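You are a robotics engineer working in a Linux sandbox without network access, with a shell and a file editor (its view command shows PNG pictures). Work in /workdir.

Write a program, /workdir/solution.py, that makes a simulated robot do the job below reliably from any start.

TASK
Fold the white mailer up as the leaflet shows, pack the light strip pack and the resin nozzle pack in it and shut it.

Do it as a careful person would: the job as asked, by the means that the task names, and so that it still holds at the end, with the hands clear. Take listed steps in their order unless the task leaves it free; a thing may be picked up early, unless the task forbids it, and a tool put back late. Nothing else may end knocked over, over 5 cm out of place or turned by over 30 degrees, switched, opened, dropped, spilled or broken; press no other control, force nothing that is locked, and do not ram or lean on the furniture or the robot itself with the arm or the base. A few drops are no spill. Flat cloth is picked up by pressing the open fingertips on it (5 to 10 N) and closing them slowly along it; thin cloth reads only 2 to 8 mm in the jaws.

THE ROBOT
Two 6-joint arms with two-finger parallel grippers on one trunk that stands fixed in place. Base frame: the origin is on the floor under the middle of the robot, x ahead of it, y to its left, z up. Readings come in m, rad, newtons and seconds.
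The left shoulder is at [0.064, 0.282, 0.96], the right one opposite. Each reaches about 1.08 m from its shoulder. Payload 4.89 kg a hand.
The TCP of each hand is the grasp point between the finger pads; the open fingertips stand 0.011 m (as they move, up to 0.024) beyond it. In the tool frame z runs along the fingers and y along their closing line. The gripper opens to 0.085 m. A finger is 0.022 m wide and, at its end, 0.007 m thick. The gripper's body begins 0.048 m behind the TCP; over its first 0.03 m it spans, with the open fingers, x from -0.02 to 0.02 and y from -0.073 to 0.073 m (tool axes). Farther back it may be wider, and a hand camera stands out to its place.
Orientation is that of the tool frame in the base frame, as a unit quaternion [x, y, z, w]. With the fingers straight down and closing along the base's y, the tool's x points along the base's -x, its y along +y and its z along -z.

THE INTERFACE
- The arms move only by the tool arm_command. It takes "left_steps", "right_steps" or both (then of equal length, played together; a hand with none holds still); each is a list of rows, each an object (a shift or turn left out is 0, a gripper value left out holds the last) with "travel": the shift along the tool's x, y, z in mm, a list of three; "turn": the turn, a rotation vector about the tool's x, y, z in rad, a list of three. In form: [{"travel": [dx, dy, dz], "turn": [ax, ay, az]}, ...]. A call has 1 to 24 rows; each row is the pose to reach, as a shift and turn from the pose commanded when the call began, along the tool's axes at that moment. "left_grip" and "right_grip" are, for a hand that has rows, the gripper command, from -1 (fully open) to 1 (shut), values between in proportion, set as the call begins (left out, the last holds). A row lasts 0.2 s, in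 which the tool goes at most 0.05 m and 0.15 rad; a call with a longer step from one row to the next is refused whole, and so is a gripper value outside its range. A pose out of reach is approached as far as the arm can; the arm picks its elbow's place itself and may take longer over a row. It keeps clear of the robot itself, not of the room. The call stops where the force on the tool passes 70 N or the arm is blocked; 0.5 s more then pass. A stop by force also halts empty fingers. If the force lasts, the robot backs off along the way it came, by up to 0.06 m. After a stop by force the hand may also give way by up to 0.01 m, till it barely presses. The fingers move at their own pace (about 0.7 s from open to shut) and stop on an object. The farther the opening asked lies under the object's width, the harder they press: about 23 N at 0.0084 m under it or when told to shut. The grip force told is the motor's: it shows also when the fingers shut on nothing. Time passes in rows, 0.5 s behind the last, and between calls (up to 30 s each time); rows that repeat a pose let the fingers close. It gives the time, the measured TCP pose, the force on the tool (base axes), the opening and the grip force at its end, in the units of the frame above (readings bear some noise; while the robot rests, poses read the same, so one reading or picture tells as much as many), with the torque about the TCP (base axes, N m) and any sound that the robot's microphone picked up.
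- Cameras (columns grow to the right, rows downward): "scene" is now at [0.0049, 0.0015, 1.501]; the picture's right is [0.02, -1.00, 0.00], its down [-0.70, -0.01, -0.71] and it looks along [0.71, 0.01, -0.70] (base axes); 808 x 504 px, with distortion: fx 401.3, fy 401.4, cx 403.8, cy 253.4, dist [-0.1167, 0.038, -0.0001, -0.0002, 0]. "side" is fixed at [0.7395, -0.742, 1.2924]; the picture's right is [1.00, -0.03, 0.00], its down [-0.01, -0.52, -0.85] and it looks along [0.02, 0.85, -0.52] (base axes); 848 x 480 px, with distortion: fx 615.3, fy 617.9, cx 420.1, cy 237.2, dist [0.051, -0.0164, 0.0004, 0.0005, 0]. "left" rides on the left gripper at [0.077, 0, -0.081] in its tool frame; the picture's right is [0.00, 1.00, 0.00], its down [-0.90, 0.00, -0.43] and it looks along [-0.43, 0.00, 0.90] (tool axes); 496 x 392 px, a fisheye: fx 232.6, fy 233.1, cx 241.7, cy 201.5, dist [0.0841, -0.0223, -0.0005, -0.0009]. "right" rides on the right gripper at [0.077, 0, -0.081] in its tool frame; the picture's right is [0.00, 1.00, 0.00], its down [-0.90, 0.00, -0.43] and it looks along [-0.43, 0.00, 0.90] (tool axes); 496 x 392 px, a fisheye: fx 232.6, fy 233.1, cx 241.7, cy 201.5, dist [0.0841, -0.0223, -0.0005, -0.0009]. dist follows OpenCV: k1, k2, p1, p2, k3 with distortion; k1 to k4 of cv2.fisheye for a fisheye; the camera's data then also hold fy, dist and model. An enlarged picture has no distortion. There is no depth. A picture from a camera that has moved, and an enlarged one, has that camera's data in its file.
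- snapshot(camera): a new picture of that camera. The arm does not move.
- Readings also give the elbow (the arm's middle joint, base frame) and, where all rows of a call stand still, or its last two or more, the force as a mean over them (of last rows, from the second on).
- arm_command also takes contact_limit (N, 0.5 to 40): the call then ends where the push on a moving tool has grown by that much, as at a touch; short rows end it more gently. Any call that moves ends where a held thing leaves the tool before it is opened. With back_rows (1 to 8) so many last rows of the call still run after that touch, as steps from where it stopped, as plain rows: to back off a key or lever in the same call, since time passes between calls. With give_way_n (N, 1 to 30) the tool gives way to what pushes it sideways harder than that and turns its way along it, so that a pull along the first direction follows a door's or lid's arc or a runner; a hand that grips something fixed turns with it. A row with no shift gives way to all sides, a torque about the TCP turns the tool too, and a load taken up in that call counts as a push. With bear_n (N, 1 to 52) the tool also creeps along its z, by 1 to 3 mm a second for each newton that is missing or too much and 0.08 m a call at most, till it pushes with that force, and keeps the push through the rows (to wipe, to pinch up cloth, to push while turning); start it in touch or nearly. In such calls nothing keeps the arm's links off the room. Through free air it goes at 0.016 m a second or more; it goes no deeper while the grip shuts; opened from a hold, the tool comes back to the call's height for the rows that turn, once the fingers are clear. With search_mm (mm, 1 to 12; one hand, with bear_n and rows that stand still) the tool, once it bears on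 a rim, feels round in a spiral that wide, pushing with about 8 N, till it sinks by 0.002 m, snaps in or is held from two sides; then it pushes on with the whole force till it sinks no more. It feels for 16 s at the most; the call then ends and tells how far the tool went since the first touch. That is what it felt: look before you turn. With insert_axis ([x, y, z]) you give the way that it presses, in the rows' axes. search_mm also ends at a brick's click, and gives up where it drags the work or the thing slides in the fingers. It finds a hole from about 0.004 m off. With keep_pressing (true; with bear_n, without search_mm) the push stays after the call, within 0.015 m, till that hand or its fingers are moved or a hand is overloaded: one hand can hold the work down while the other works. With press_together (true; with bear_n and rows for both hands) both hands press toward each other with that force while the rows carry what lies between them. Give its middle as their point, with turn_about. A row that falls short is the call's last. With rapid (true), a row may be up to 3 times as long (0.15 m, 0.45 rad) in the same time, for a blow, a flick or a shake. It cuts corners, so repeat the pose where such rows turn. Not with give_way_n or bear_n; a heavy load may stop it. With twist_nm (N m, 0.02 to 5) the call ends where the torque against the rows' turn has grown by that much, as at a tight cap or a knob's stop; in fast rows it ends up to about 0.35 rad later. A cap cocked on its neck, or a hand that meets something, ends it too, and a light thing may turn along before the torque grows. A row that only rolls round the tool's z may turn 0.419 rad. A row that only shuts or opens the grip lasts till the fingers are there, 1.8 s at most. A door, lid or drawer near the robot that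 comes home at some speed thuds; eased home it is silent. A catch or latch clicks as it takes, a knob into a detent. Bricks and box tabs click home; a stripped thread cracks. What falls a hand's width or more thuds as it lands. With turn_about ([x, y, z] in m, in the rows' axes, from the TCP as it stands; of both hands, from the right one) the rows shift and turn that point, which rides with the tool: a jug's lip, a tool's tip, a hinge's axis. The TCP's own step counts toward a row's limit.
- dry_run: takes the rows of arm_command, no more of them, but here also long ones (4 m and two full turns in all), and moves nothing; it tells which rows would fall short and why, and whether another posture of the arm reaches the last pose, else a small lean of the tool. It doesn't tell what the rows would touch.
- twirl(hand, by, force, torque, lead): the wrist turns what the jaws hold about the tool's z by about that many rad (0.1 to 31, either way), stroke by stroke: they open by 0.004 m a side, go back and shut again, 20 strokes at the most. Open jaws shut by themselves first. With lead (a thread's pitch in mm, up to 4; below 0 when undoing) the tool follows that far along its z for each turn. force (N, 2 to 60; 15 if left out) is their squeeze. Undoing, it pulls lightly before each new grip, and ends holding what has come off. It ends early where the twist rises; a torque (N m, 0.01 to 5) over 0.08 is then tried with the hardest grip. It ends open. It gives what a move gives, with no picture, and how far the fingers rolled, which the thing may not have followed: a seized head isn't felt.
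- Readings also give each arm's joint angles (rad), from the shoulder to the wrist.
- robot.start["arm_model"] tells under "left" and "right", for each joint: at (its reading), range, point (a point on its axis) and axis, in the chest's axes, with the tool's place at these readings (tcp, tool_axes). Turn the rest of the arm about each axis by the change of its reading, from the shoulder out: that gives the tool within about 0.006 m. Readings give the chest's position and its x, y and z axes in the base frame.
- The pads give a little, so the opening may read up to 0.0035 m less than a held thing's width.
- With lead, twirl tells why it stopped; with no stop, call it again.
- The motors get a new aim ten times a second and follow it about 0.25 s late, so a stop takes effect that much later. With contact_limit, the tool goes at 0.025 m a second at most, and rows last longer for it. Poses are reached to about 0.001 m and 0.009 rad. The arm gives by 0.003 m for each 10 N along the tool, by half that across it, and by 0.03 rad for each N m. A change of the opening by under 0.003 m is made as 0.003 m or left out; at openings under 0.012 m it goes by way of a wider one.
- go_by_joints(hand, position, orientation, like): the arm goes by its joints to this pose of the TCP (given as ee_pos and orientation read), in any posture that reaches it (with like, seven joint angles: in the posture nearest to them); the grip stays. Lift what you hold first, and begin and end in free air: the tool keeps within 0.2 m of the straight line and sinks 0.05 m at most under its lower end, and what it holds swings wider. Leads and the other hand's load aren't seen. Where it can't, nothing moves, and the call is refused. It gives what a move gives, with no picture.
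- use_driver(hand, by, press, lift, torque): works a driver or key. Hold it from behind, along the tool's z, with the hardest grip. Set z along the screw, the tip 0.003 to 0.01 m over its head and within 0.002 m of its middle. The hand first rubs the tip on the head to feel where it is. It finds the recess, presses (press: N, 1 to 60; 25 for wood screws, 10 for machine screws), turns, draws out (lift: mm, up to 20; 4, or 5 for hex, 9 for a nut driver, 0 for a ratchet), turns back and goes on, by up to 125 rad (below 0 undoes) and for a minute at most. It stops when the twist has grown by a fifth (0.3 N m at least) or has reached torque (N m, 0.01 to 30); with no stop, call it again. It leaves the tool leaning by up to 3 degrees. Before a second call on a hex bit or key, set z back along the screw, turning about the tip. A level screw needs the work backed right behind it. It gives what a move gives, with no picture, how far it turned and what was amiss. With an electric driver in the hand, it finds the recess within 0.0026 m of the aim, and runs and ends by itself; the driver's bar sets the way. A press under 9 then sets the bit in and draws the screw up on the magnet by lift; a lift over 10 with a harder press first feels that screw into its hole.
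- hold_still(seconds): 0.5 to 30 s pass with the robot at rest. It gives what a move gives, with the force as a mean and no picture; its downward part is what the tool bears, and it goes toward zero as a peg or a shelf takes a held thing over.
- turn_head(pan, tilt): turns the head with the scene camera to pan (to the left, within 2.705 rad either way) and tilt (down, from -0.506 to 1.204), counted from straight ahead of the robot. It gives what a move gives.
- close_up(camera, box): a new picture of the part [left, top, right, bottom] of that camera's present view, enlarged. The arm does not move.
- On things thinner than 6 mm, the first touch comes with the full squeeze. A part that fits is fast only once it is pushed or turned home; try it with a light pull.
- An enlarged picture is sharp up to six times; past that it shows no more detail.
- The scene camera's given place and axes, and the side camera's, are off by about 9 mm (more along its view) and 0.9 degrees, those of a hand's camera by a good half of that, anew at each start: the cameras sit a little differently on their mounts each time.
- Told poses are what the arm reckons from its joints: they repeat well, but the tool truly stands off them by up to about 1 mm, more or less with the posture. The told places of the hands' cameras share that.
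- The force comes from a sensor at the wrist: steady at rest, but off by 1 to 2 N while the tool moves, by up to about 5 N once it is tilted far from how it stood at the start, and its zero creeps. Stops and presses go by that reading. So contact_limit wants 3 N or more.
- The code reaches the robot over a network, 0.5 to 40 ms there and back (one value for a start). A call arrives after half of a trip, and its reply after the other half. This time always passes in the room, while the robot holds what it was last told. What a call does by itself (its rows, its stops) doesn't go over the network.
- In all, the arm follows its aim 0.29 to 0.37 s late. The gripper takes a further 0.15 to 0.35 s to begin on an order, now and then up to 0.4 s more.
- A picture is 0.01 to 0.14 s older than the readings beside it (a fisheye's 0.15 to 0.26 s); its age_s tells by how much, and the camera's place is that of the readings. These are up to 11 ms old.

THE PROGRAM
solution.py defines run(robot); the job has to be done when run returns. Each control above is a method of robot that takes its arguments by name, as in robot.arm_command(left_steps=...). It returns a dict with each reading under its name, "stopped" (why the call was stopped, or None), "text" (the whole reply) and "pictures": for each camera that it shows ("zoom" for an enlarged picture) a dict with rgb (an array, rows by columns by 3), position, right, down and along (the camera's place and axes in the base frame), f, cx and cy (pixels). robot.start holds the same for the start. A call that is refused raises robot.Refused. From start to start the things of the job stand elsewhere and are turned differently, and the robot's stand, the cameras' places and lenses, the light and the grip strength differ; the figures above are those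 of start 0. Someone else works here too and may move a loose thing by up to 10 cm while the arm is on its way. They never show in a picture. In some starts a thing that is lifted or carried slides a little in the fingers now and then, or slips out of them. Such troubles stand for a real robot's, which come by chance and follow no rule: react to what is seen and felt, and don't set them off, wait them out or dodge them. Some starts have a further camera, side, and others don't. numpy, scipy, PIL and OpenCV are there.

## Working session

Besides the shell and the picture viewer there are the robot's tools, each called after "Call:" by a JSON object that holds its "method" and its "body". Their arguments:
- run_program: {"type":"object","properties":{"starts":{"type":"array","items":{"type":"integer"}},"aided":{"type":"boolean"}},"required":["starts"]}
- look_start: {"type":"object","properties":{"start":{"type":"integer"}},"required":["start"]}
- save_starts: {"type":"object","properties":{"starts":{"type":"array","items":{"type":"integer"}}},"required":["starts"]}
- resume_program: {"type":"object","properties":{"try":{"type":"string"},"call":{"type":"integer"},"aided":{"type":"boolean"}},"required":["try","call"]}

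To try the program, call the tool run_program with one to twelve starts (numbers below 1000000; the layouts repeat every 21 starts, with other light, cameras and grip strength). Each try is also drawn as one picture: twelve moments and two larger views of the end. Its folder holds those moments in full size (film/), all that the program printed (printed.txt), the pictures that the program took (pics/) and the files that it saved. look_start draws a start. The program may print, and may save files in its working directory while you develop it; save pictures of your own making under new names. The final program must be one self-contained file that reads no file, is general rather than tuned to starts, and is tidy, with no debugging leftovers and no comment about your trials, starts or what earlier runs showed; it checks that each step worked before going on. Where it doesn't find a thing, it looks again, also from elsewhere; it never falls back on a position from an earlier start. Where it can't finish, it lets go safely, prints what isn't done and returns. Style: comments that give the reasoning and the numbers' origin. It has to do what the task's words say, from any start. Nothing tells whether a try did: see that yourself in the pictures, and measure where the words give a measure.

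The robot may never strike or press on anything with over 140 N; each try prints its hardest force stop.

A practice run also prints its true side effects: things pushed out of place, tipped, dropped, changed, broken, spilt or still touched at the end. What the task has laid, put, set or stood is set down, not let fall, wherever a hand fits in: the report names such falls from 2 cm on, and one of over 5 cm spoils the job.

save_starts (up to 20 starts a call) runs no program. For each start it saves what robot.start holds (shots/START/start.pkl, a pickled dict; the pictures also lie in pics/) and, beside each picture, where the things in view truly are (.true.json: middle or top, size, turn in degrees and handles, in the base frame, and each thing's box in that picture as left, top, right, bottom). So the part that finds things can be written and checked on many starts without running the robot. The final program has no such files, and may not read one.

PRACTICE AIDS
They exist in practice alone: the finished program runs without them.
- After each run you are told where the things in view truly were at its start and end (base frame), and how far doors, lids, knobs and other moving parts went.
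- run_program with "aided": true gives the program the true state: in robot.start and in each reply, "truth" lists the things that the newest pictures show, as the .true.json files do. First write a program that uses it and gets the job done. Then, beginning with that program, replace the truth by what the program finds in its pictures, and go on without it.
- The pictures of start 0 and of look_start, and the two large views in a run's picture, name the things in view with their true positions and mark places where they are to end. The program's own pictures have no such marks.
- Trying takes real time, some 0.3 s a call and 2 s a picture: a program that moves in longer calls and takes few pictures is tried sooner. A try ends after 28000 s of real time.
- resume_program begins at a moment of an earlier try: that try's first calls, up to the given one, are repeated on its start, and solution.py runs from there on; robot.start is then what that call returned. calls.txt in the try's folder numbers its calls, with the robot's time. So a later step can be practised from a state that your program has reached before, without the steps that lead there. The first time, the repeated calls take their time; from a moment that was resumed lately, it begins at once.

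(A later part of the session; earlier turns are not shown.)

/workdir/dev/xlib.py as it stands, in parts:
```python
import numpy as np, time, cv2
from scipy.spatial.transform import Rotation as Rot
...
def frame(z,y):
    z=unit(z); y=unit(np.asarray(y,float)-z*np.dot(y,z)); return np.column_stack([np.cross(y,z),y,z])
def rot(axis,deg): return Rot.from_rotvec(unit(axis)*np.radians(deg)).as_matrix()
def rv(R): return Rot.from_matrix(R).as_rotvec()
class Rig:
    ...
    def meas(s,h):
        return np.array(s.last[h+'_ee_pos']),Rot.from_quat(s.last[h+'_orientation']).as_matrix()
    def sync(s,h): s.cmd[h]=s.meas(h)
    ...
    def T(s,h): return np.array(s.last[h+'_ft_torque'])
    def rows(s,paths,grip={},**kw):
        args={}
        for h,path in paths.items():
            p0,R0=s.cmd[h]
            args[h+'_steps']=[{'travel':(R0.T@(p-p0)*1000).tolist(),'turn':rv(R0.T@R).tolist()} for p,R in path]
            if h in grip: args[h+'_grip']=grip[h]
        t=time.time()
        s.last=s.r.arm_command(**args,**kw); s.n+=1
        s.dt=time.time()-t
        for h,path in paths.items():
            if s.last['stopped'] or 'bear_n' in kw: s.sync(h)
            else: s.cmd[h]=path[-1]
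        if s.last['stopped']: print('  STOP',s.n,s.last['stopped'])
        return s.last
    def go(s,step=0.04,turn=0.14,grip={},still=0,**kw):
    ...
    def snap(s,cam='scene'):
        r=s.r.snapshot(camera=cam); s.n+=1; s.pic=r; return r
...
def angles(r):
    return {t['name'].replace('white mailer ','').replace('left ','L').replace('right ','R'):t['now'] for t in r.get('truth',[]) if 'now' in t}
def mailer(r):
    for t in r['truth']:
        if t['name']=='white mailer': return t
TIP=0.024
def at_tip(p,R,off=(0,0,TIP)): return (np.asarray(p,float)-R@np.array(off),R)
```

Call:
{"method": "run_program", "body": {"starts": [18], "aided": true}}

```text
start 18: the program ran to its end; ended at 49 s after 33 calls; force stops 0; side effects: mailer is still touched; picture: runs/006_start18/film.png
truly, at the start (base frame, m): white mailer middle [0.736, -0.046, 0.731], turned -88.0 degrees; light strip pack middle [0.85, -0.219, 0.738], turned 156.0 degrees; white mailer inside top [0.74, -0.046, 0.733], turned -88.0 degrees; resin nozzle pack middle [0.882, -0.322, 0.738], turned 66.0 degrees; white mailer left front ear middle [0.649, 0.059, 0.731], turned to -0.0 degrees (shut 90.0, open 0.0); white mailer left wall top middle [0.73, 0.105, 0.731], turned to 0.0 degrees (shut 90.0, open 0.0); white mailer left inner wall middle [0.728, 0.137, 0.731], turned to 0.0 degrees (shut 90.0, open 0.0); white mailer left outer wall middle [0.731, 0.072, 0.731], turned to -0.0 degrees (shut 90.0, open 0.0); white mailer front wall middle [0.652, -0.049, 0.731], turned to 0.0 degrees (shut 90.0, open 0.0); white mailer right inner wall middle [0.743, -0.229, 0.731], turned to 0.0 degrees (shut 90.0, open 0.0); white mailer right wall top middle [0.742,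 -0.197, 0.731], turned to 0.0 degrees (shut 90.0, open 0.0); white mailer left back ear middle [0.813, 0.066, 0.731], turned to 0.0 degrees (shut 90.0, open 0.0); white mailer right front ear middle [0.658, -0.158, 0.731], turned to -0.0 degrees (shut 90.0, open 0.0); white mailer right outer wall middle [0.74, -0.164, 0.731], turned to -0.0 degrees (shut 90.0, open 0.0); white mailer back wall middle [0.819, -0.043, 0.731], turned to -0.0 degrees (shut 90.0, open 0.0); white mailer right back ear middle [0.822, -0.151, 0.731], turned to 0.0 degrees (shut 90.0, open 0.0)
truly, at the end (base frame, m): white mailer middle [0.739, -0.05, 0.731], turned -87.0 degrees; light strip pack middle [0.85, -0.22, 0.738], turned 157.0 degrees; white mailer inside top [0.743, -0.05, 0.733], turned -87.0 degrees; resin nozzle pack middle [0.882, -0.322, 0.738], turned 66.0 degrees; white mailer left outer wall middle [0.733, 0.068, 0.732], turned to 0.0 degrees (shut 90.0, open 0.0); white mailer left back ear middle [0.815, 0.062, 0.732], turned to 0.0 degrees (shut 90.0, open 0.0); white mailer front wall middle [0.656, -0.054, 0.732], turned to 0.0 degrees (shut 90.0, open 0.0); white mailer left wall top middle [0.731, 0.1, 0.732], turned to -0.0 degrees (shut 90.0, open 0.0); white mailer back wall middle [0.822, -0.046, 0.731], turned to 0.0 degrees (shut 90.0, open 0.0); white mailer right front ear middle [0.662, -0.163, 0.732], turned to 0.0 degrees (shut 90.0, open 0.0); white mailer left inner wall middle [0.73, 0.133, 0.732], turned to -0.0 degrees (shut 90.0, open 0.0); white mailer left front ear middle [0.651, 0.054, 0.732], turned to 0.0 degrees (shut 90.0, open 0.0); white mailer left lid wing middle [0.9, 0.057, 0.732], turned to 0.0 degrees (shut 90.0, open 0.0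); white mailer lid middle [0.904, -0.042, 0.732], turned to -0.0 degrees (shut 90.0, open 0.0); white mailer right outer wall middle [0.745, -0.168, 0.732], turned to -0.0 degrees (shut 90.0, open 0.0); white mailer right wall top middle [0.747, -0.201, 0.732], turned to -0.0 degrees (shut 90.0, open 0.0)
truly, parts that move: white mailer left front ear turns from 90 (shut) to 0 (open) degrees: -0 at the start, -0 to -0 on the way, 0 at the end; white mailer left wall top turns from 90 (shut) to 0 (open) degrees: 0 at the start, 0 to 0 on the way, -0 at the end; white mailer left inner wall turns from 90 (shut) to 0 (open) degrees: 0 at the start, 0 to 0 on the way, -0 at the end; white mailer left outer wall turns from 90 (shut) to 0 (open) degrees: -0 at the start, -0 to -0 on the way, 0 at the end; white mailer front wall turns from 90 (shut) to 0 (open) degrees: 0 at the start, 0 to 0 on the way, 0 at the end; white mailer right inner wall turns from 90 (shut) to 0 (open) degrees: 0 at the start, 0 to 0 on the way, 0 at the end; white mailer right wall top turns from 90 (shut) to 0 (open) degrees: 0 at the start, 0 to 0 on the way, -0 at the end; white mailer left back ear turns from 90 (shut) to 0 (open) degrees: 0 at the start, 0 to 0 on the way, 0 at the end
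  STOP 2 stopped in row 1 (left hand): the force on the tool changed by as much as was asked; the commanded pose now lies on the row's line, as far along as the tool got
  STOP 4 stopped in row 9 (right hand): the force on the tool changed by as much as was asked; the commanded pose now lies on the row's line, as far along as the tool got
table [  44.2 -132.9   -0.1] F [ 0.38 -0.71  0.5 ] 0.0 None
hover [  45.3 -132.4    0.2] F [ 0.08 -0.66  0.48] 0.0 None
  STOP 6 stopped in row 9 (right hand): the force on the tool changed by as much as was asked; the commanded pose now lies on the row's line, as far along as the tool got
edge [  45.3 -121.9    0.5] F [ 0.38 -0.51 -0.4 ] 0.0 None
edge [  45.3 -122.     0.5] F [ 0.21 -0.56 -0.33] 0.0 None
L 56.2551489876531
0 [  45.1 -121.     0.3] F [0.6  0.35 0.34] 0.0 0.0
5 [  44.6 -121.1    5.1] F [ 0.32 -0.07  0.15] 0.0 0.0
10 [  44.9 -120.2    9.7] F [ 0.11  0.31 -1.19] 0.0 0.0
20 [  44.9 -117.9   19.2] F [ 0.1  -0.16 -0.36] 0.0 0.0
35 [  45.5 -111.3   32.4] F [ 0.47 -1.   -0.82] 0.0 0.0
50 [  45.  -101.1   43.7] F [ 0.51 -0.55  0.09] 0.0 0.0
70 [ 45.2 -83.8  45.1] F [ 0.35 -0.83  0.34] 0.0 0.0
90 [ 44.9 -65.2  45.2] F [ 0.14 -0.61 -0.31] 0.0 0.0
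70 [ 44.3 -85.8  25.3] F [0.34 0.14 0.16] 0.0 0.0
50 [  44.5 -103.1   24.7] F [0.12 0.39 0.92] 0.0 0.0
35 [  44.8 -114.    25. ] F [ 0.37  0.25 -0.39] 0.0 0.0
off [  45.2 -135.2   24.2] F [ 0.56 -0.04  0.32] 0.0 0.0
10s [  45.2 -135.2   24.2] F [ 0.56 -0.04  0.32] 0.0 0.0
```

```bash
cd /workdir && sed -i "s/if s.last\['stopped'\]: print('  STOP',s.n,s.last\['stopped'\])/if s.last['stopped'] and 'as much as was asked' not in s.last['stopped']: print('  STOP',s.n,s.last['stopped'])/" dev/xlib.py && cat > dev/e3.py <<'EOF'
def run(robot):
    g=Rig(robot); m=mailer(robot.start)
    c=np.array(m['centre']); c[2]=0.73; a=np.radians(m['yaw'])
    U=np.array([np.cos(a),np.sin(a),0]);V=np.array([-np.sin(a),np.cos(a),0]);Z=np.array([0,0,1.])
    B=lambda u,v,z: c+(u*U+v*V+z*Z)/1000
    def loc(h):
        p,R=g.meas(h); d=(p+R[:,2]*TIP-c)*1000; return np.array([d@U,d@V,d[2]])
    def log(tag,snap=True):
        a1=angles(g.snap('scene')).get('front wall') if snap else None
        F=np.array(g.last.get('right_mean force',g.F('right')))
        print(tag,np.round(loc('right'),1),'F',np.round([F@U,F@V,F[2]],2),np.round(g.F('left'),1),a1,mailer(g.pic)['centre'] if snap else '')
    Rl=frame(-Z+0.6*U,V)
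    Rr=frame(-Z,-U)
    o=(0,0,0.011); u=28
    g.go(left=[at_tip(B(-50,75,60),Rl,o),at_tip(B(-50,75,16),Rl,o)],right=[at_tip(B(u,-132,80),Rr),at_tip(B(u,-132,12),Rr)],grip={'left':-1,'right':1})
    g.go(left=at_tip(B(-50,75,-5),Rl,o),contact_limit=5,step=0.002)
    p,R=g.cmd['left']; g.go(left=(p-0.005*Z,R),still=2)
    g.go(right=at_tip(B(u,-132,0.6),Rr),still=3); log('hover',1)
    g.go(right=at_tip(B(u,-115,0.6),Rr),contact_limit=3,step=0.001); log('edge',0)
    ve=loc('right')[1]+11; L=-54-ve-1.0; print('L',L)
    def P(th):
        t=np.radians(th)
        if th<=90: return at_tip(B(u,-54-L*np.cos(t)-11,min(0.6+L*np.sin(t),45)),Rr)
        return at_tip(B(u,-54-45/np.tan(t)-12.5,45 if th<120 else 45),Rr)
    last=0
    for th in (0,2,5,10,20,35,50,70,90):
        g.go(right=[P(t) for t in np.linspace(last,th,4)],still=3); last=th; log(th)
    for th in (70,50,35):
        g.go(right=at_tip(B(u,-54-60*np.cos(np.radians(th))-11,25),Rr),still=3,step=0.01); log(th)
    g.go(right=at_tip(B(u,-135,25),Rr),still=3,step=0.01); log('off')
    robot.hold_still(seconds=5); log('5s')
EOF
cat dev/xlib.py dev/e3.py > solution.py
```

```text
(no output)
```

Call:
{"method": "run_program", "body": {"starts": [18], "aided": true}}

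```text
start 18: the program ran to its end; ended at 43 s after 34 calls; force stops 0; side effects: mailer is still touched; mailer lid is still touched; picture: runs/007_start18/film.png
truly, at the start (base frame, m): white mailer middle [0.736, -0.046, 0.731], turned -88.0 degrees; light strip pack middle [0.85, -0.219, 0.738], turned 156.0 degrees; white mailer inside top [0.74, -0.046, 0.733], turned -88.0 degrees; resin nozzle pack middle [0.882, -0.322, 0.738], turned 66.0 degrees; white mailer left front ear middle [0.649, 0.059, 0.731], turned to -0.0 degrees (shut 90.0, open 0.0); white mailer left wall top middle [0.73, 0.105, 0.731], turned to 0.0 degrees (shut 90.0, open 0.0); white mailer left inner wall middle [0.728, 0.137, 0.731], turned to 0.0 degrees (shut 90.0, open 0.0); white mailer left outer wall middle [0.731, 0.072, 0.731], turned to -0.0 degrees (shut 90.0, open 0.0); white mailer front wall middle [0.652, -0.049, 0.731], turned to 0.0 degrees (shut 90.0, open 0.0); white mailer right inner wall middle [0.743, -0.229, 0.731], turned to 0.0 degrees (shut 90.0, open 0.0); white mailer right wall top middle [0.742, -0.197, 0.731], turned to 0.0 degrees (shut 90.0, open 0.0); white mailer left back ear middle [0.813, 0.066, 0.731], turned to 0.0 degrees (shut 90.0, open 0.0); white mailer right front ear middle [0.658, -0.158, 0.731], turned to -0.0 degrees (shut 90.0, open 0.0); white mailer right outer wall middle [0.74, -0.164, 0.731], turned to -0.0 degrees (shut 90.0, open 0.0); white mailer back wall middle [0.819, -0.043, 0.731], turned to -0.0 degrees (shut 90.0, open 0.0); white mailer right back ear middle [0.822, -0.151, 0.731], turned to 0.0 degrees (shut 90.0, open 0.0)
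truly, at the end (base frame, m): white mailer middle [0.737, -0.046, 0.731], turned -87.0 degrees; light strip pack middle [0.85, -0.219, 0.738], turned 156.0 degrees; white mailer inside top [0.741, -0.046, 0.733], turned -87.0 degrees; resin nozzle pack middle [0.882, -0.322, 0.738], turned 66.0 degrees; white mailer left back ear middle [0.814, 0.066, 0.732], turned to 0.0 degrees (shut 90.0, open 0.0); white mailer back wall middle [0.82, -0.042, 0.731], turned to -0.0 degrees (shut 90.0, open 0.0); white mailer front wall middle [0.654, -0.05, 0.732], turned to 0.0 degrees (shut 90.0, open 0.0); white mailer left outer wall middle [0.731, 0.072, 0.732], turned to 0.0 degrees (shut 90.0, open 0.0); white mailer left lid wing middle [0.898, 0.06, 0.732], turned to 0.0 degrees (shut 90.0, open 0.0); white mailer lid middle [0.902, -0.039, 0.731], turned to 0.0 degrees (shut 90.0, open 0.0); white mailer right front ear middle [0.66, -0.159, 0.732], turned to 0.0 degrees (shut 90.0, open 0.0); white mailer left wall top middle [0.73, 0.104, 0.732], turned to -0.0 degrees (shut 90.0, open 0.0); white mailer left inner wall middle [0.728, 0.137, 0.732], turned to -0.0 degrees (shut 90.0, open 0.0); white mailer left front ear middle [0.65, 0.058, 0.732], turned to 0.0 degrees (shut 90.0, open 0.0); white mailer right back ear middle [0.824, -0.151, 0.732], turned to 0.0 degrees (shut 90.0, open 0.0); white mailer right outer wall middle [0.742, -0.164, 0.731], turned to -0.0 degrees (shut 90.0, open 0.0)
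truly, parts that move: white mailer left front ear turns from 90 (shut) to 0 (open) degrees: -0 at the start, -0 to -0 on the way, 0 at the end; white mailer left wall top turns from 90 (shut) to 0 (open) degrees: 0 at the start, 0 to 0 on the way, -0 at the end; white mailer left inner wall turns from 90 (shut) to 0 (open) degrees: 0 at the start, 0 to 0 on the way, -0 at the end; white mailer left outer wall turns from 90 (shut) to 0 (open) degrees: -0 at the start, -0 to -0 on the way, 0 at the end; white mailer front wall turns from 90 (shut) to 0 (open) degrees: 0 at the start, 0 to 0 on the way, 0 at the end; white mailer right inner wall turns from 90 (shut) to 0 (open) degrees: 0 at the start, 0 to 0 on the way, 0 at the end; white mailer right wall top turns from 90 (shut) to 0 (open) degrees: 0 at the start, 0 to 0 on the way, 0 at the end; white mailer left back ear turns from 90 (shut) to 0 (open) degrees: 0 at the start, 0 to 0 on the way, 0 at the end
hover [  27.6 -132.1    1.7] F [0.05 0.49 0.43] [-2.5  1.4  9.8] -0.0 [0.736, -0.046, 0.732]
edge [  27.9 -123.4    1.4] F [ 0.49 -0.22  0.  ] [0.7 1.4 1.8] None 
L 57.44996876095388
0 [  27.7 -122.6    0.2] F [ 0.3  -0.59  0.46] [0.2 1.2 1.7] -0.0 [0.737, -0.046, 0.732]
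2 [  27.8 -122.7    1.9] F [ 0.82  0.49 -0.16] [0.1 1.  1.8] 0.0 [0.737, -0.046, 0.732]
5 [  27.9 -122.8    4.8] F [ 0.81 -0.57  0.08] [-0.1  1.3  1.7] 0.0 [0.737, -0.046, 0.732]
10 [  28.  -121.7   10.7] F [-0.04  0.35 -0.23] [0.4 1.1 1.6] 0.0 [0.737, -0.046, 0.732]
20 [  28.1 -119.7   19.8] F [ 0.27  0.6  -0.34] [0.  1.2 1.6] 0.0 [0.737, -0.046, 0.732]
35 [  28.  -112.5   32.7] F [ 0.07 -0.57 -0.71] [-0.1  1.2  1.6] 0.0 [0.737, -0.046, 0.732]
50 [  27.6 -102.4   44.2] F [ 0.59 -0.21  0.07] [0.2 1.1 1.3] 0.0 [0.737, -0.046, 0.732]
70 [ 27.7 -85.6  44.6] F [ 0.47 -0.53 -0.07] [-0.1  1.3  1.8] 0.0 [0.737, -0.046, 0.732]
90 [ 27.7 -65.4  44.9] F [-0.41 -0.38  0.13] [-0.6  1.1  1.7] 0.0 [0.737, -0.046, 0.732]
70 [ 27.7 -85.7  24.8] F [0.21 0.79 0.12] [0.  1.1 1.8] 0.0 [0.737, -0.046, 0.732]
50 [  27.8 -103.6   24.9] F [ 0.33  0.01 -0.45] [-0.2  1.1  1.4] 0.0 [0.737, -0.046, 0.731]
35 [  27.8 -114.4   24.8] F [0.1  0.69 0.02] [-0.4  0.7  1.7] 0.0 [0.737, -0.046, 0.731]
off [  27.8 -135.3   24.8] F [0.46 0.22 0.9 ] [0.4 1.2 1.7] 0.0 [0.737, -0.046, 0.731]
5s [  27.8 -135.3   24.8] F [0.46 0.22 0.9 ] [0.4 1.2 1.7] 0.0 [0.737, -0.046, 0.731]
```

```bash
cd /workdir && python3 - <<'EOF'
s=open('dev/xlib.py').read()
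s=s.replace("""        for h,path in paths.items():
            if s.last['stopped'] or 'bear_n' in kw: s.sync(h)
            else: s.cmd[h]=path[-1]
""","""        why=s.last['stopped']
        for h,path in paths.items():
            if why and 'as much as was asked' in why:
                k=int(re.search(r'row (\\d+)',why).group(1))-1
                a=s.cmd[h] if k==0 else path[k-1]; b=path[k]; d=b[0]-a[0]
                t=np.dot(s.meas(h)[0]-a[0],d)/max(d@d,1e-12)
                s.cmd[h]=(a[0]+t*d,a[1]@Rot.from_rotvec(rv(a[1].T@b[1])*np.clip(t,0,1)).as_matrix())
            elif why or 'bear_n' in kw: s.sync(h)
            else: s.cmd[h]=path[-1]
""").replace("import numpy as np, time, cv2","import numpy as np, time, cv2, re")
open('dev/xlib.py','w').write(s)
s=open('dev/e3.py').read()
s=s.replace("p,R=g.cmd['left']; g.go(left=(p-0.005*Z,R),still=2)","r=g.go(left=g.cmd['left'],still=6,bear_n=20,keep_pressing=True,insert_axis=(Rl.T@-Z).tolist()); print(g.F('left'),r['stopped'])")
open('dev/e3.py','w').write(s)
EOF
cat dev/xlib.py dev/e3.py > solution.py
```

```text
(no output)
```

Call:
{"method": "run_program", "body": {"starts": [18], "aided": true}}

```text
start 18: the program ran to its end; ended at 44 s after 34 calls; force stops 0; side effects: mailer is still touched; mailer lid is still touched; picture: runs/008_start18/film.png
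truly, at the start (base frame, m): white mailer middle [0.736, -0.046, 0.731], turned -88.0 degrees; light strip pack middle [0.85, -0.219, 0.738], turned 156.0 degrees; white mailer inside top [0.74, -0.046, 0.733], turned -88.0 degrees; resin nozzle pack middle [0.882, -0.322, 0.738], turned 66.0 degrees; white mailer left front ear middle [0.649, 0.059, 0.731], turned to -0.0 degrees (shut 90.0, open 0.0); white mailer left wall top middle [0.73, 0.105, 0.731], turned to 0.0 degrees (shut 90.0, open 0.0); white mailer left inner wall middle [0.728, 0.137, 0.731], turned to 0.0 degrees (shut 90.0, open 0.0); white mailer left outer wall middle [0.731, 0.072, 0.731], turned to -0.0 degrees (shut 90.0, open 0.0); white mailer front wall middle [0.652, -0.049, 0.731], turned to 0.0 degrees (shut 90.0, open 0.0); white mailer right inner wall middle [0.743, -0.229, 0.731], turned to 0.0 degrees (shut 90.0, open 0.0); white mailer right wall top middle [0.742, -0.197, 0.731], turned to 0.0 degrees (shut 90.0, open 0.0); white mailer left back ear middle [0.813, 0.066, 0.731], turned to 0.0 degrees (shut 90.0, open 0.0); white mailer right front ear middle [0.658, -0.158, 0.731], turned to -0.0 degrees (shut 90.0, open 0.0); white mailer right outer wall middle [0.74, -0.164, 0.731], turned to -0.0 degrees (shut 90.0, open 0.0); white mailer back wall middle [0.819, -0.043, 0.731], turned to -0.0 degrees (shut 90.0, open 0.0); white mailer right back ear middle [0.822, -0.151, 0.731], turned to 0.0 degrees (shut 90.0, open 0.0)
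truly, at the end (base frame, m): white mailer middle [0.737, -0.046, 0.732], turned -87.0 degrees; light strip pack middle [0.85, -0.219, 0.738], turned 156.0 degrees; white mailer inside top [0.741, -0.046, 0.733], turned -87.0 degrees; resin nozzle pack middle [0.882, -0.322, 0.738], turned 66.0 degrees; white mailer left back ear middle [0.814, 0.066, 0.732], turned to 0.0 degrees (shut 90.0, open 0.0); white mailer back wall middle [0.82, -0.043, 0.731], turned to -0.0 degrees (shut 90.0, open 0.0); white mailer front wall middle [0.654, -0.05, 0.732], turned to 0.1 degrees (shut 90.0, open 0.0); white mailer left outer wall middle [0.731, 0.072, 0.732], turned to 0.0 degrees (shut 90.0, open 0.0); white mailer left lid wing middle [0.898, 0.059, 0.732], turned to 0.0 degrees (shut 90.0, open 0.0); white mailer lid middle [0.902, -0.039, 0.731], turned to 0.0 degrees (shut 90.0, open 0.0); white mailer right front ear middle [0.659, -0.158, 0.732], turned to 0.0 degrees (shut 90.0, open 0.0); white mailer left wall top middle [0.73, 0.104, 0.732], turned to -0.0 degrees (shut 90.0, open 0.0); white mailer left inner wall middle [0.729, 0.137, 0.732], turned to -0.0 degrees (shut 90.0, open 0.0); white mailer left front ear middle [0.65, 0.059, 0.732], turned to 0.0 degrees (shut 90.0, open 0.0); white mailer right back ear middle [0.823, -0.151, 0.732], turned to 0.0 degrees (shut 90.0, open 0.0); white mailer right outer wall middle [0.742, -0.164, 0.732], turned to -0.0 degrees (shut 90.0, open 0.0)
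truly, parts that move: white mailer left front ear turns from 90 (shut) to 0 (open) degrees: -0 at the start, -0 to -0 on the way, 0 at the end; white mailer left wall top turns from 90 (shut) to 0 (open) degrees: 0 at the start, 0 to 0 on the way, -0 at the end; white mailer left inner wall turns from 90 (shut) to 0 (open) degrees: 0 at the start, 0 to 0 on the way, -0 at the end; white mailer left outer wall turns from 90 (shut) to 0 (open) degrees: -0 at the start, -0 to -0 on the way, 0 at the end; white mailer front wall turns from 90 (shut) to 0 (open) degrees: 0 at the start, 0 to 0.1 on the way, 0.1 at the end; white mailer right inner wall turns from 90 (shut) to 0 (open) degrees: 0 at the start, 0 to 0 on the way, 0 at the end; white mailer right wall top turns from 90 (shut) to 0 (open) degrees: 0 at the start, 0 to 0 on the way, 0 at the end; white mailer left back ear turns from 90 (shut) to 0 (open) degrees: 0 at the start, 0 to 0 on the way, 0 at the end
[-5.7  2.1 19.7] None
hover [  27.6 -133.1    1.9] F [ 0.58 -0.08  0.26] [-5.4  2.  19.7] -0.0 [0.736, -0.046, 0.732]
edge [  27.7 -123.9    1.6] F [-0.11 -0.2  -0.4 ] [-2.8  1.4 19.2] None 
L 57.89479068399021
0 [  27.9 -123.     1.1] F [ 0.14 -1.12 -0.06] [-2.6  1.2 19.3] -0.0 [0.737, -0.046, 0.732]
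2 [  28.  -122.7    3.5] F [ 0.28 -0.25 -0.09] [-2.4  1.3 19.1] 0.1 [0.737, -0.046, 0.732]
5 [  28.1 -122.5    6.3] F [ 0.48 -0.29 -0.69] [-2.5  1.1 19.6] 0.1 [0.737, -0.046, 0.732]
10 [  27.1 -122.2   11.1] F [ 0.45  0.79 -0.07] [-2.5  0.9 19.2] 0.1 [0.737, -0.046, 0.732]
20 [  27.5 -119.6   21.1] F [-0.54  0.21  0.2 ] [-2.6  1.1 19.2] 0.1 [0.737, -0.046, 0.732]
35 [  27.3 -112.    34.3] F [ 0.44  0.08 -0.24] [-2.1  1.1 19.3] 0.1 [0.737, -0.046, 0.732]
50 [  27.8 -102.    46.1] F [ 0.48 -0.06 -0.25] [-2.2  1.1 19. ] 0.1 [0.737, -0.046, 0.732]
70 [ 27.4 -84.9  45.9] F [ 0.51 -0.4   0.66] [-2.4  1.1 19.5] 0.1 [0.737, -0.046, 0.732]
90 [ 28.1 -64.7  46. ] F [ 0.39 -0.64  0.26] [-2.   1.1 19.3] 0.1 [0.737, -0.046, 0.732]
70 [ 27.7 -85.5  26.1] F [ 0.13 -0.68  0.48] [-2.3  1.  19.3] 0.1 [0.737, -0.046, 0.732]
50 [  27.6 -102.9   25.7] F [ 0.07  0.56 -0.07] [-2.3  1.1 19.2] 0.1 [0.737, -0.046, 0.732]
35 [  27.6 -113.9   25.8] F [-0.05  0.27  0.25] [-2.   1.  19.1] 0.1 [0.737, -0.046, 0.732]
off [  27.7 -134.8   25.7] F [-0.74  0.3   0.26] [-2.1  1.2 19.3] 0.1 [0.737, -0.046, 0.732]
5s [  27.7 -134.8   25.7] F [-0.74  0.3   0.26] [-2.1  1.2 19.3] 0.1 [0.737, -0.046, 0.732]
```

```bash
cd /workdir && cat > dev/e4.py <<'EOF'
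def run(robot):
    g=Rig(robot); m=mailer(robot.start)
    c=np.array(m['centre']); c[2]=0.73; a=np.radians(m['yaw'])
    U=np.array([np.cos(a),np.sin(a),0]);V=np.array([-np.sin(a),np.cos(a),0]);Z=np.array([0,0,1.])
    B=lambda u,v,z: c+(u*U+v*V+z*Z)/1000
    def loc(h):
        p,R=g.meas(h); d=(p+R[:,2]*TIP-c)*1000; return np.array([d@U,d@V,d[2]])
    def log(tag,snap=True):
        a1=angles(g.snap('scene')).get('front wall') if snap else None
        F=np.array(g.last.get('right_mean force',g.F('right')))
        print(tag,np.round(loc('right'),1),'F',np.round([F@U,F@V,F[2]],2),np.round(g.F('left'),1),a1,mailer(g.pic)['centre'] if snap else '',g.last['time_s'])
        return a1
    def rel(du,dv,dz): 
        p,R=g.cmd['right']; return (p+(du*U+dv*V+dz*Z)/1000,R)
    Rl=frame(-Z+0.6*U,V)
    Rr=frame(-Z,-U)
    o=(0,0,0.011); u=28
    g.go(left=[at_tip(B(-50,75,60),Rl,o),at_tip(B(-50,75,16),Rl,o)],right=[at_tip(B(u,-132,80),Rr),at_tip(B(u,-132,12),Rr)],grip={'left':-1,'right':1})
    g.go(left=at_tip(B(-50,75,-5),Rl,o),contact_limit=5,step=0.002)
    r=g.go(left=g.cmd['left'],still=6,bear_n=30,keep_pressing=True,insert_axis=(Rl.T@-Z).tolist())
    for N in (3,6,10):
        g.go(right=[at_tip(B(u,-130,10),Rr),at_tip(B(u,-130,4),Rr)])
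        g.go(right=rel(0,0,-8),contact_limit=3,step=0.001); log('table',0)
        g.go(right=rel(0,4,0.2),still=2); log('near',0)
        ax=(Rr.T@V).tolist()
        g.go(right=g.cmd['right'],still=8,bear_n=N,insert_axis=ax); log('bear %d'%N)
        g.go(right=rel(0,0,14),step=0.002,still=2,bear_n=N,insert_axis=ax); a1=log('lift')
        if a1 and a1>5: break
    L=58.5
    def P(th):
        t=np.radians(th)
        return at_tip(B(u,-54-L*np.cos(t)-11+1,min(0.6+L*np.sin(t),45)),Rr)
    last=14
    for th in (20,35,50,70,90):
        g.go(right=[P(t) for t in np.linspace(last,th,4)[1:]],still=3); last=th; log(th)
    for th in (70,50,35):
        g.go(right=at_tip(B(u,-54-60*np.cos(np.radians(th))-11,25),Rr),still=3,step=0.01); log(th)
    g.go(right=at_tip(B(u,-135,25),Rr),still=3,step=0.01); log('off')
    robot.hold_still(seconds=5); log('5s')
EOF
cat dev/xlib.py dev/e4.py > solution.py
```

```text
(no output)
```

Call:
{"method": "run_program", "body": {"starts": [18], "aided": true}}

```text
start 18: the program ran to its end; ended at 61 s after 44 calls; force stops 0; side effects: mailer is still touched; mailer lid is still touched; picture: runs/009_start18/film.png
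truly, at the start (base frame, m): white mailer middle [0.736, -0.046, 0.731], turned -88.0 degrees; light strip pack middle [0.85, -0.219, 0.738], turned 156.0 degrees; white mailer inside top [0.74, -0.046, 0.733], turned -88.0 degrees; resin nozzle pack middle [0.882, -0.322, 0.738], turned 66.0 degrees; white mailer left front ear middle [0.649, 0.059, 0.731], turned to -0.0 degrees (shut 90.0, open 0.0); white mailer left wall top middle [0.73, 0.105, 0.731], turned to 0.0 degrees (shut 90.0, open 0.0); white mailer left inner wall middle [0.728, 0.137, 0.731], turned to 0.0 degrees (shut 90.0, open 0.0); white mailer left outer wall middle [0.731, 0.072, 0.731], turned to -0.0 degrees (shut 90.0, open 0.0); white mailer front wall middle [0.652, -0.049, 0.731], turned to 0.0 degrees (shut 90.0, open 0.0); white mailer right inner wall middle [0.743, -0.229, 0.731], turned to 0.0 degrees (shut 90.0, open 0.0); white mailer right wall top middle [0.742, -0.197, 0.731], turned to 0.0 degrees (shut 90.0, open 0.0); white mailer left back ear middle [0.813, 0.066, 0.731], turned to 0.0 degrees (shut 90.0, open 0.0); white mailer right front ear middle [0.658, -0.158, 0.731], turned to -0.0 degrees (shut 90.0, open 0.0); white mailer right outer wall middle [0.74, -0.164, 0.731], turned to -0.0 degrees (shut 90.0, open 0.0); white mailer back wall middle [0.819, -0.043, 0.731], turned to -0.0 degrees (shut 90.0, open 0.0); white mailer right back ear middle [0.822, -0.151, 0.731], turned to 0.0 degrees (shut 90.0, open 0.0)
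truly, at the end (base frame, m): white mailer middle [0.738, -0.046, 0.732], turned -87.0 degrees; light strip pack middle [0.85, -0.219, 0.738], turned 156.0 degrees; white mailer inside top [0.742, -0.046, 0.733], turned -87.0 degrees; resin nozzle pack middle [0.882, -0.322, 0.738], turned 66.0 degrees; white mailer left back ear middle [0.815, 0.066, 0.732], turned to 0.0 degrees (shut 90.0, open 0.0); white mailer back wall middle [0.821, -0.042, 0.731], turned to -0.0 degrees (shut 90.0, open 0.0); white mailer front wall middle [0.655, -0.05, 0.732], turned to -0.0 degrees (shut 90.0, open 0.0); white mailer left outer wall middle [0.732, 0.071, 0.732], turned to 0.0 degrees (shut 90.0, open 0.0); white mailer left lid wing middle [0.899, 0.06, 0.732], turned to 0.0 degrees (shut 90.0, open 0.0); white mailer lid middle [0.903, -0.039, 0.731], turned to 0.0 degrees (shut 90.0, open 0.0); white mailer right front ear middle [0.661, -0.159, 0.732], turned to -0.0 degrees (shut 90.0, open 0.0); white mailer left wall top middle [0.73, 0.104, 0.732], turned to -0.0 degrees (shut 90.0, open 0.0); white mailer left inner wall middle [0.729, 0.136, 0.732], turned to -0.0 degrees (shut 90.0, open 0.0); white mailer left front ear middle [0.65, 0.058, 0.732], turned to 0.0 degrees (shut 90.0, open 0.0); white mailer right back ear middle [0.825, -0.151, 0.732], turned to 0.0 degrees (shut 90.0, open 0.0); white mailer right outer wall middle [0.743, -0.164, 0.732], turned to -0.0 degrees (shut 90.0, open 0.0)
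truly, parts that move: white mailer left front ear turns from 90 (shut) to 0 (open) degrees: -0 at the start, -0 to -0 on the way, 0 at the end; white mailer left wall top turns from 90 (shut) to 0 (open) degrees: 0 at the start, 0 to 0 on the way, -0 at the end; white mailer left inner wall turns from 90 (shut) to 0 (open) degrees: 0 at the start, 0 to 0 on the way, -0 at the end; white mailer left outer wall turns from 90 (shut) to 0 (open) degrees: -0 at the start, -0 to -0 on the way, 0 at the end; white mailer front wall turns from 90 (shut) to 0 (open) degrees: 0 at the start, 0 to 1.3 on the way, -0 at the end; white mailer right inner wall turns from 90 (shut) to 0 (open) degrees: 0 at the start, 0 to 0 on the way, 0 at the end; white mailer right wall top turns from 90 (shut) to 0 (open) degrees: 0 at the start, 0 to 0 on the way, -0 at the end; white mailer left back ear turns from 90 (shut) to 0 (open) degrees: 0 at the start, 0 to 0 on the way, 0 at the end
table [  28.3 -130.7   -0.5] F [ 0.48 -0.72  2.3 ] [-8.3  2.3 31.1] None  11.3
near [  27.9 -126.8   -0.6] F [0.26 0.19 0.45] [-8.2  2.4 31.2] None  13.5
bear 3 [  28.1 -123.9   -0.6] F [ 0.18 -2.26  1.55] [-7.5  2.2 30.6] -0.0 [0.736, -0.046, 0.732] 16.0
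lift [  28.2 -120.3   13.1] F [-0.1   0.05 -0.12] [-7.4  2.4 30.9] 1.3 [0.736, -0.046, 0.732] 18.7
table [  28.1 -129.3   -0.3] F [-0.31 -0.39  2.5 ] [-7.   2.1 31.1] None  21.9
near [  27.5 -125.3   -0.4] F [-0.22 -0.38  0.32] [-4.9  1.4 28.6] None  23.2
bear 6 [  28.1 -123.6   -0.5] F [-0.15 -4.76 -0.13] [-3.9  1.6 28.2] 0.5 [0.736, -0.046, 0.732] 25.7
lift [  28.  -116.7   13.8] F [ 0.36 -0.35 -0.04] [-3.9  1.6 28.6] 0.6 [0.736, -0.046, 0.732] 28.4
table [  28.  -129.2   -0.4] F [ 0.74 -1.83  2.4 ] [-3.9  1.6 28.7] None  31.9
near [  27.6 -125.3   -0.5] F [ 0.07 -1.04  0.78] [-3.9  1.8 28.8] None  33.2
bear 10 [  28.1 -122.3   -0.5] F [ 1.82 -7.55  1.9 ] [-3.6  1.6 29.8] 0.0 [0.737, -0.046, 0.732] 35.7
lift [  28.2 -116.2   13.8] F [-0.3  -0.59  0.02] [-3.2  1.7 30.2] -0.0 [0.738, -0.046, 0.732] 38.4
20 [  28.  -118.7   20.8] F [0.67 0.31 0.33] [-2.9  1.7 30. ] -0.0 [0.738, -0.046, 0.732] 40.3
35 [  27.6 -111.4   33.7] F [ 0.5  -0.15 -0.61] [-3.   1.8 30. ] -0.0 [0.738, -0.046, 0.732] 42.3
50 [  27.4 -100.9   44.2] F [ 0.19 -0.61 -0.34] [-2.8  1.3 29.7] -0.0 [0.738, -0.046, 0.732] 44.2
70 [ 27.5 -83.4  45.1] F [-0.11  0.    0.25] [-2.6  1.5 30. ] -0.0 [0.738, -0.046, 0.732] 46.1
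90 [ 27.6 -63.7  44.8] F [-0.32 -0.87  0.52] [-2.5  1.4 30.1] -0.0 [0.738, -0.046, 0.732] 48.1
70 [ 27.5 -85.4  24.8] F [ 0.13 -0.    0.57] [-2.2  1.4 29.7] -0.0 [0.738, -0.046, 0.732] 50.0
50 [  27.5 -102.7   25. ] F [0.57 0.24 0.29] [-2.7  1.2 29.7] -0.0 [0.738, -0.046, 0.732] 51.7
35 [  27.5 -113.5   25.1] F [-0.03  0.1   0.4 ] [-2.7  1.4 29.7] -0.0 [0.738, -0.046, 0.732] 53.5
off [  27.7 -134.7   25. ] F [ 0.14  0.03 -0.21] [-2.5  1.7 29.7] -0.0 [0.738, -0.046, 0.732] 55.4
5s [  27.7 -134.7   25. ] F [ 0.14  0.03 -0.21] [-2.5  1.7 29.7] -0.0 [0.738, -0.046, 0.732] 55.4
```

```bash
cd /workdir && cat >> dev/xlib.py <<'EOF'
Z=np.array([0,0,1.])
class Ex:
    def __init__(s,robot,m=None):
        s.g=Rig(robot); s.set(m or mailer(robot.start))
    def set(s,m):
        s.c=np.array(m['centre']); s.c[2]=0.73; a=np.radians(m['yaw'])
        s.U=np.array([np.cos(a),np.sin(a),0]); s.V=np.array([-np.sin(a),np.cos(a),0]); s.M=np.column_stack([s.U,s.V,Z])
    def B(s,u,v,z): return s.c+s.M@np.array([u,v,z])/1000
    def loc(s,h,off=(0,0,TIP)):
        p,R=s.g.meas(h); return s.M.T@(p+R@np.array(off)-s.c)*1000
    def rel(s,h,*d):
        p,R=s.g.cmd[h]; return (p+s.M@np.array(d)/1000,R)
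    def log(s,tag,h='right',off=(0,0,TIP),parts=None,cam='scene'):
        g=s.g; F=np.array(g.last.get(h+'_mean force',g.F(h))); A={}
        if parts:
            A=angles(g.snap(cam))
        print(tag,np.round(s.loc(h,off),1),'F',np.round(s.M.T@F,1),'w',g.last[h+'_grip_width'],*([A.get(k) for k in parts] if parts else []))
        return A
    def hold(s,h,u,v,R,N=25,off=(0,0,0.011)):
        g=s.g
        g.go(**{h:at_tip(s.B(u,v,-5),R,off)},contact_limit=5,step=0.002)
        g.go(**{h:g.cmd[h]},still=6,bear_n=N,keep_pressing=True,insert_axis=(R.T@-Z).tolist())
EOF
cat > dev/e5.py <<'EOF'
def run(robot):
    e=Ex(robot); g=e.g; U,V,B=e.U,e.V,e.B
    Rl=frame(-Z+0.6*U,V); o=(0,0,0.011); u=35
    g.go(left=[at_tip(B(-60,75,60),Rl,o),at_tip(B(-60,75,16),Rl,o)],grip={'left':-1})
    e.hold('left',-60,75,Rl,30)
    tests=[('wide back',frame(-Z,V),1,(0,0.0065,0.0235)),
           ('wide back lean away 10',rot(U,10)@frame(-Z,V),1,(0,0.0065,0.0235)),
           ('inner pad',rot(U,-6)@frame(-Z,V),-1,(0,-0.0425,0.0105)),
           ('narrow lean away 8',rot(U,8)@frame(-Z,-U),1,(-0.011,0,0.0235)),
           ]
    for name,R,gr,off in tests:
        print(name,R[:,2]@V)
        g.go(right=[at_tip(B(u,-122,50),R,off),at_tip(B(u,-122,7),R,off)],grip={'right':gr},still=2)
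        g.go(right=e.rel('right',0,0,-10),contact_limit=3,step=0.001); e.log('table',off=off)
        g.go(right=e.rel('right',0,5,0.3))
        ax=(R.T@V).tolist()
        g.go(right=g.cmd['right'],still=10,bear_n=7,insert_axis=ax); e.log('bear',off=off,parts=['front wall'])
        g.go(right=e.rel('right',0,0,2),step=0.001,still=3,bear_n=7,insert_axis=ax); e.log('lift',off=off,parts=['front wall'])
        g.go(right=e.rel('right',0,0,3),step=0.001,still=3,bear_n=7,insert_axis=ax); e.log('lift',off=off,parts=['front wall'])
        g.go(right=e.rel('right',0,0,8),step=0.002,still=3,bear_n=7,insert_axis=ax); e.log('lift',off=off,parts=['front wall'])
        g.go(right=[e.rel('right',0,-15,0),e.rel('right',0,-15,40)]); e.log('off',off=off,parts=['front wall'])
EOF
cat dev/xlib.py dev/e5.py > solution.py
```

```text
(no output)
```

Call:
{"method": "run_program", "body": {"starts": [18], "aided": true}}

```text
start 18: the program ran to its end; ended at 75 s after 55 calls; force stops 0; side effects: mailer is still touched; mailer lid is still touched; picture: runs/010_start18/film.png
truly, at the start (base frame, m): white mailer middle [0.736, -0.046, 0.731], turned -88.0 degrees; light strip pack middle [0.85, -0.219, 0.738], turned 156.0 degrees; white mailer inside top [0.74, -0.046, 0.733], turned -88.0 degrees; resin nozzle pack middle [0.882, -0.322, 0.738], turned 66.0 degrees; white mailer left front ear middle [0.649, 0.059, 0.731], turned to -0.0 degrees (shut 90.0, open 0.0); white mailer left wall top middle [0.73, 0.105, 0.731], turned to 0.0 degrees (shut 90.0, open 0.0); white mailer left inner wall middle [0.728, 0.137, 0.731], turned to 0.0 degrees (shut 90.0, open 0.0); white mailer left outer wall middle [0.731, 0.072, 0.731], turned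 to -0.0 degrees (shut 90.0, open 0.0); white mailer front wall middle [0.652, -0.049, 0.731], turned to 0.0 degrees (shut 90.0, open 0.0); white mailer right inner wall middle [0.743, -0.229, 0.731], turned to 0.0 degrees (shut 90.0, open 0.0); white mailer right wall top middle [0.742, -0.197, 0.731], turned to 0.0 degrees (shut 90.0, open 0.0); white mailer left back ear middle [0.813, 0.066, 0.731], turned to 0.0 degrees (shut 90.0, open 0.0); white mailer right front ear middle [0.658, -0.158, 0.731], turned to -0.0 degrees (shut 90.0, open 0.0); white mailer right outer wall middle [0.74, -0.164, 0.731], turned to -0.0 degrees (shut 90.0, open 0.0); white mailer back wall middle [0.819, -0.043, 0.731], turned to -0.0 degrees (shut 90.0, open 0.0); white mailer right back ear middle [0.822, -0.151, 0.731], turned to 0.0 degrees (shut 90.0, open 0.0)
truly, at the end (base frame, m): white mailer middle [0.736, -0.046, 0.732], turned -88.0 degrees; light strip pack middle [0.85, -0.219, 0.738], turned 156.0 degrees; white mailer inside top [0.74, -0.046, 0.733], turned -88.0 degrees; resin nozzle pack middle [0.882, -0.322, 0.738], turned 66.0 degrees; white mailer left back ear middle [0.814, 0.066, 0.732], turned to 0.0 degrees (shut 90.0, open 0.0); white mailer back wall middle [0.82, -0.043, 0.731], turned to -0.0 degrees (shut 90.0, open 0.0); white mailer front wall middle [0.653, -0.049, 0.732], turned to -0.0 degrees (shut 90.0, open 0.0); white mailer left outer wall middle [0.731, 0.072, 0.731], turned to 0.0 degrees (shut 90.0, open 0.0); white mailer left lid wing middle [0.898, 0.059, 0.732], turned to 0.1 degrees (shut 90.0, open 0.0); white mailer right front ear middle [0.658, -0.158, 0.732], turned to -0.0 degrees (shut 90.0, open 0.0); white mailer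 lid middle [0.901, -0.04, 0.731], turned to 0.0 degrees (shut 90.0, open 0.0); white mailer left wall top middle [0.73, 0.105, 0.732], turned to -0.0 degrees (shut 90.0, open 0.0); white mailer left inner wall middle [0.729, 0.137, 0.732], turned to -0.0 degrees (shut 90.0, open 0.0); white mailer right outer wall middle [0.741, -0.164, 0.732], turned to -0.0 degrees (shut 90.0, open 0.0); white mailer left front ear middle [0.65, 0.059, 0.732], turned to 0.0 degrees (shut 90.0, open 0.0); white mailer right back ear middle [0.822, -0.151, 0.732], turned to 0.0 degrees (shut 90.0, open 0.0)
truly, parts that move: white mailer left front ear turns from 90 (shut) to 0 (open) degrees: -0 at the start, -0 to -0 on the way, 0 at the end; white mailer left wall top turns from 90 (shut) to 0 (open) degrees: 0 at the start, 0 to 0 on the way, -0 at the end; white mailer left inner wall turns from 90 (shut) to 0 (open) degrees: 0 at the start, 0 to 0 on the way, -0 at the end; white mailer left outer wall turns from 90 (shut) to 0 (open) degrees: -0 at the start, -0 to -0 on the way, 0 at the end; white mailer front wall turns from 90 (shut) to 0 (open) degrees: 0 at the start, 0 to 0 on the way, -0 at the end; white mailer right inner wall turns from 90 (shut) to 0 (open) degrees: 0 at the start, 0 to 0 on the way, 0 at the end; white mailer right wall top turns from 90 (shut) to 0 (open) degrees: 0 at the start, 0 to 0 on the way, -0 at the end; white mailer left back ear turns from 90 (shut) to 0 (open) degrees: 0 at the start, 0 to 0 on the way, 0 at the end
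wide back 0.0
table [  35. -122.   -0.] F [ 0.3 -0.1  2.8] w 0.0
bear [  34.4 -108.2    2.7] F [ 0.3 -3.3  4.4] w 0.0 -0.0
lift [  34.6 -104.     2.9] F [ 0.7 -0.9  1.2] w 0.0 -0.0
lift [ 35.2 -90.9   5.1] F [ 0.1 -0.3  0.1] w 0.0 -0.0
lift [ 35.2 -78.5  13.1] F [ 0.3 -0.4  0.1] w 0.0 -0.0
off [ 35. -94.  53.] F [ 0.2  0.3 -1.1] w 0.0 -0.0
wide back lean away 10 0.17364817766693033
table [  34.9 -121.8    1.7] F [0.  0.3 1.7] w 0.0
bear [  34.3 -108.7    2.9] F [ 0.7 -2.3  2. ] w 0.0 -0.0
lift [  34.8 -102.9    4.5] F [ 0.4 -1.2  0.3] w 0.0 -0.0
lift [ 34.9 -97.2   7. ] F [-0.3 -1.  -0.4] w 0.0 -0.0
lift [ 34.5 -86.4  15. ] F [ 0.5 -0.6 -0.4] w 0.0 -0.0
off [  34.7 -101.5   55.1] F [ 0.5  0.6 -1.1] w 0.0 -0.0
inner pad -0.10452846326765348
table [  35.4 -120.1    9.7] F [ 0.6 -0.1  3.1] w 0.0855
bear [  35.3 -106.9   10.4] F [-0.4 -1.3  2.3] w 0.0855 0.0
lift [  35.3 -101.1   11.9] F [-0.1 -0.9  1.4] w 0.0852 0.0
lift [ 34.8 -87.8  14.6] F [-0.2  0.1  0.6] w 0.0852 -0.0
lift [ 35.3 -72.2  22.5] F [-0.4 -0.1  0.1] w 0.0852 -0.0
off [ 34.7 -87.3  62.3] F [-0.  -0.3  0.2] w 0.0852 -0.0
narrow lean away 8 0.13917310096006544
table [  35.  -121.5    3. ] F [ 0.2 -0.8  2.1] w 0.0
bear [  35.  -106.7    3.8] F [-0.1 -1.4  0.1] w 0.0 -0.0
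lift [  34.9 -100.     4.8] F [ 0.4 -0.6 -0.4] w 0.0 -0.0
lift [ 35.2 -91.4   8.3] F [-0.2 -0.8 -0.2] w 0.0 -0.0
lift [ 35.1 -76.9  16.4] F [-0.3 -0.7 -0.9] w 0.0 -0.0
off [ 35.1 -92.3  56. ] F [ 0.4 -0.1 -1.1] w 0.0 -0.0
```

```bash
cd /workdir && cat > dev/e6.py <<'EOF'
def run(robot):
    e=Ex(robot); g=e.g; U,V,B=e.U,e.V,e.B
    Rl=frame(-Z+0.6*U,V); o=(0,0,0.011); u=45
    g.go(left=[at_tip(B(-60,75,60),Rl,o),at_tip(B(-60,75,16),Rl,o)],grip={'left':-1})
    e.hold('left',-60,75,Rl,30)
    tests=[('inner pad',rot(U,3.5)@frame(-Z,V),-1,(0,-0.0425,0.0105),4),
           ('inner pad',rot(U,3.5)@frame(-Z,V),-1,(0,-0.0425,0.0105),8),
           ]
    for name,R,gr,off,N in tests:
        print(name,R[:,2]@V)
        g.go(right=[at_tip(B(u,-120,50),R,off),at_tip(B(u,-120,7),R,off)],grip={'right':gr},still=2)
        g.go(right=e.rel('right',0,0,-10),contact_limit=3,step=0.001); e.log('table',off=off)
        g.go(right=e.rel('right',0,12,0.1),contact_limit=3,step=0.001); e.log('edge',off=off)
        ax=(R.T@V).tolist()
        g.go(right=g.cmd['right'],still=5,bear_n=N,insert_axis=ax); e.log('bear',off=off,parts=['front wall'])
        g.go(right=e.rel('right',0,0,2),step=0.001,still=2,bear_n=N,insert_axis=ax); e.log('lift',off=off,parts=['front wall'])
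        g.go(right=e.rel('right',0,0,3),step=0.001,still=2,bear_n=N,insert_axis=ax); e.log('lift',off=off,parts=['front wall'])
        g.go(right=e.rel('right',0,0,8),step=0.002,still=2,bear_n=N,insert_axis=ax); e.log('lift',off=off,parts=['front wall'])
        g.go(right=[e.rel('right',0,-15,0),e.rel('right',0,-15,40)]); e.log('off',off=off,parts=['front wall'])
    Rr=frame(-Z,-U)
    g.go(right=at_tip(B(35,-220,60),Rr),grip={'right':1})
    g.sync('left')
    g.go(left=e.rel('left',0,-85,0),step=0.01,still=3,bear_n=8,insert_axis=(Rl.T@-Z).tolist()); e.log('dragged','left',o)
    g.snap(); print(mailer(g.pic)); e.set(mailer(g.pic))
    g.go(left=g.cmd['left'],still=6,bear_n=25,keep_pressing=True,insert_axis=(Rl.T@-Z).tolist())
    # slanted finger under the overhang
    R=rot(U,45)@Rr; off=(-0.011,0,0.024); u=35
    g.go(right=[at_tip(B(u,-125,30),R,off),at_tip(B(u,-125,-10),R,off),at_tip(B(u,-104,-10),R,off)],step=0.02); e.log('under',off=off,parts=['front wall'])
    def P(th,r=50): 
        t=np.radians(th); return at_tip(B(u,-54-r*np.cos(t)-1.4*np.sin(t),1.4+r*np.sin(t)-1.4*np.cos(t)),rot(U,45-max(0,th-30)*0.5)@Rr,off)
    last=0
    for top in (10,30,60,90,120):
        g.go(right=[P(t) for t in np.linspace(last,top,6)],still=6,step=0.01); e.log('up %d'%top,off=off,parts=['front wall'])
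        last=max(0,top-65)
        g.go(right=[P(t) for t in np.linspace(top,last,6)],still=6,step=0.01); e.log('  back %d'%last,off=off,parts=['front wall'])
    robot.hold_still(seconds=10); e.log('10s',off=off,parts=['front wall'])
EOF
cat dev/xlib.py dev/e6.py > solution.py
```

```text
(no output)
```

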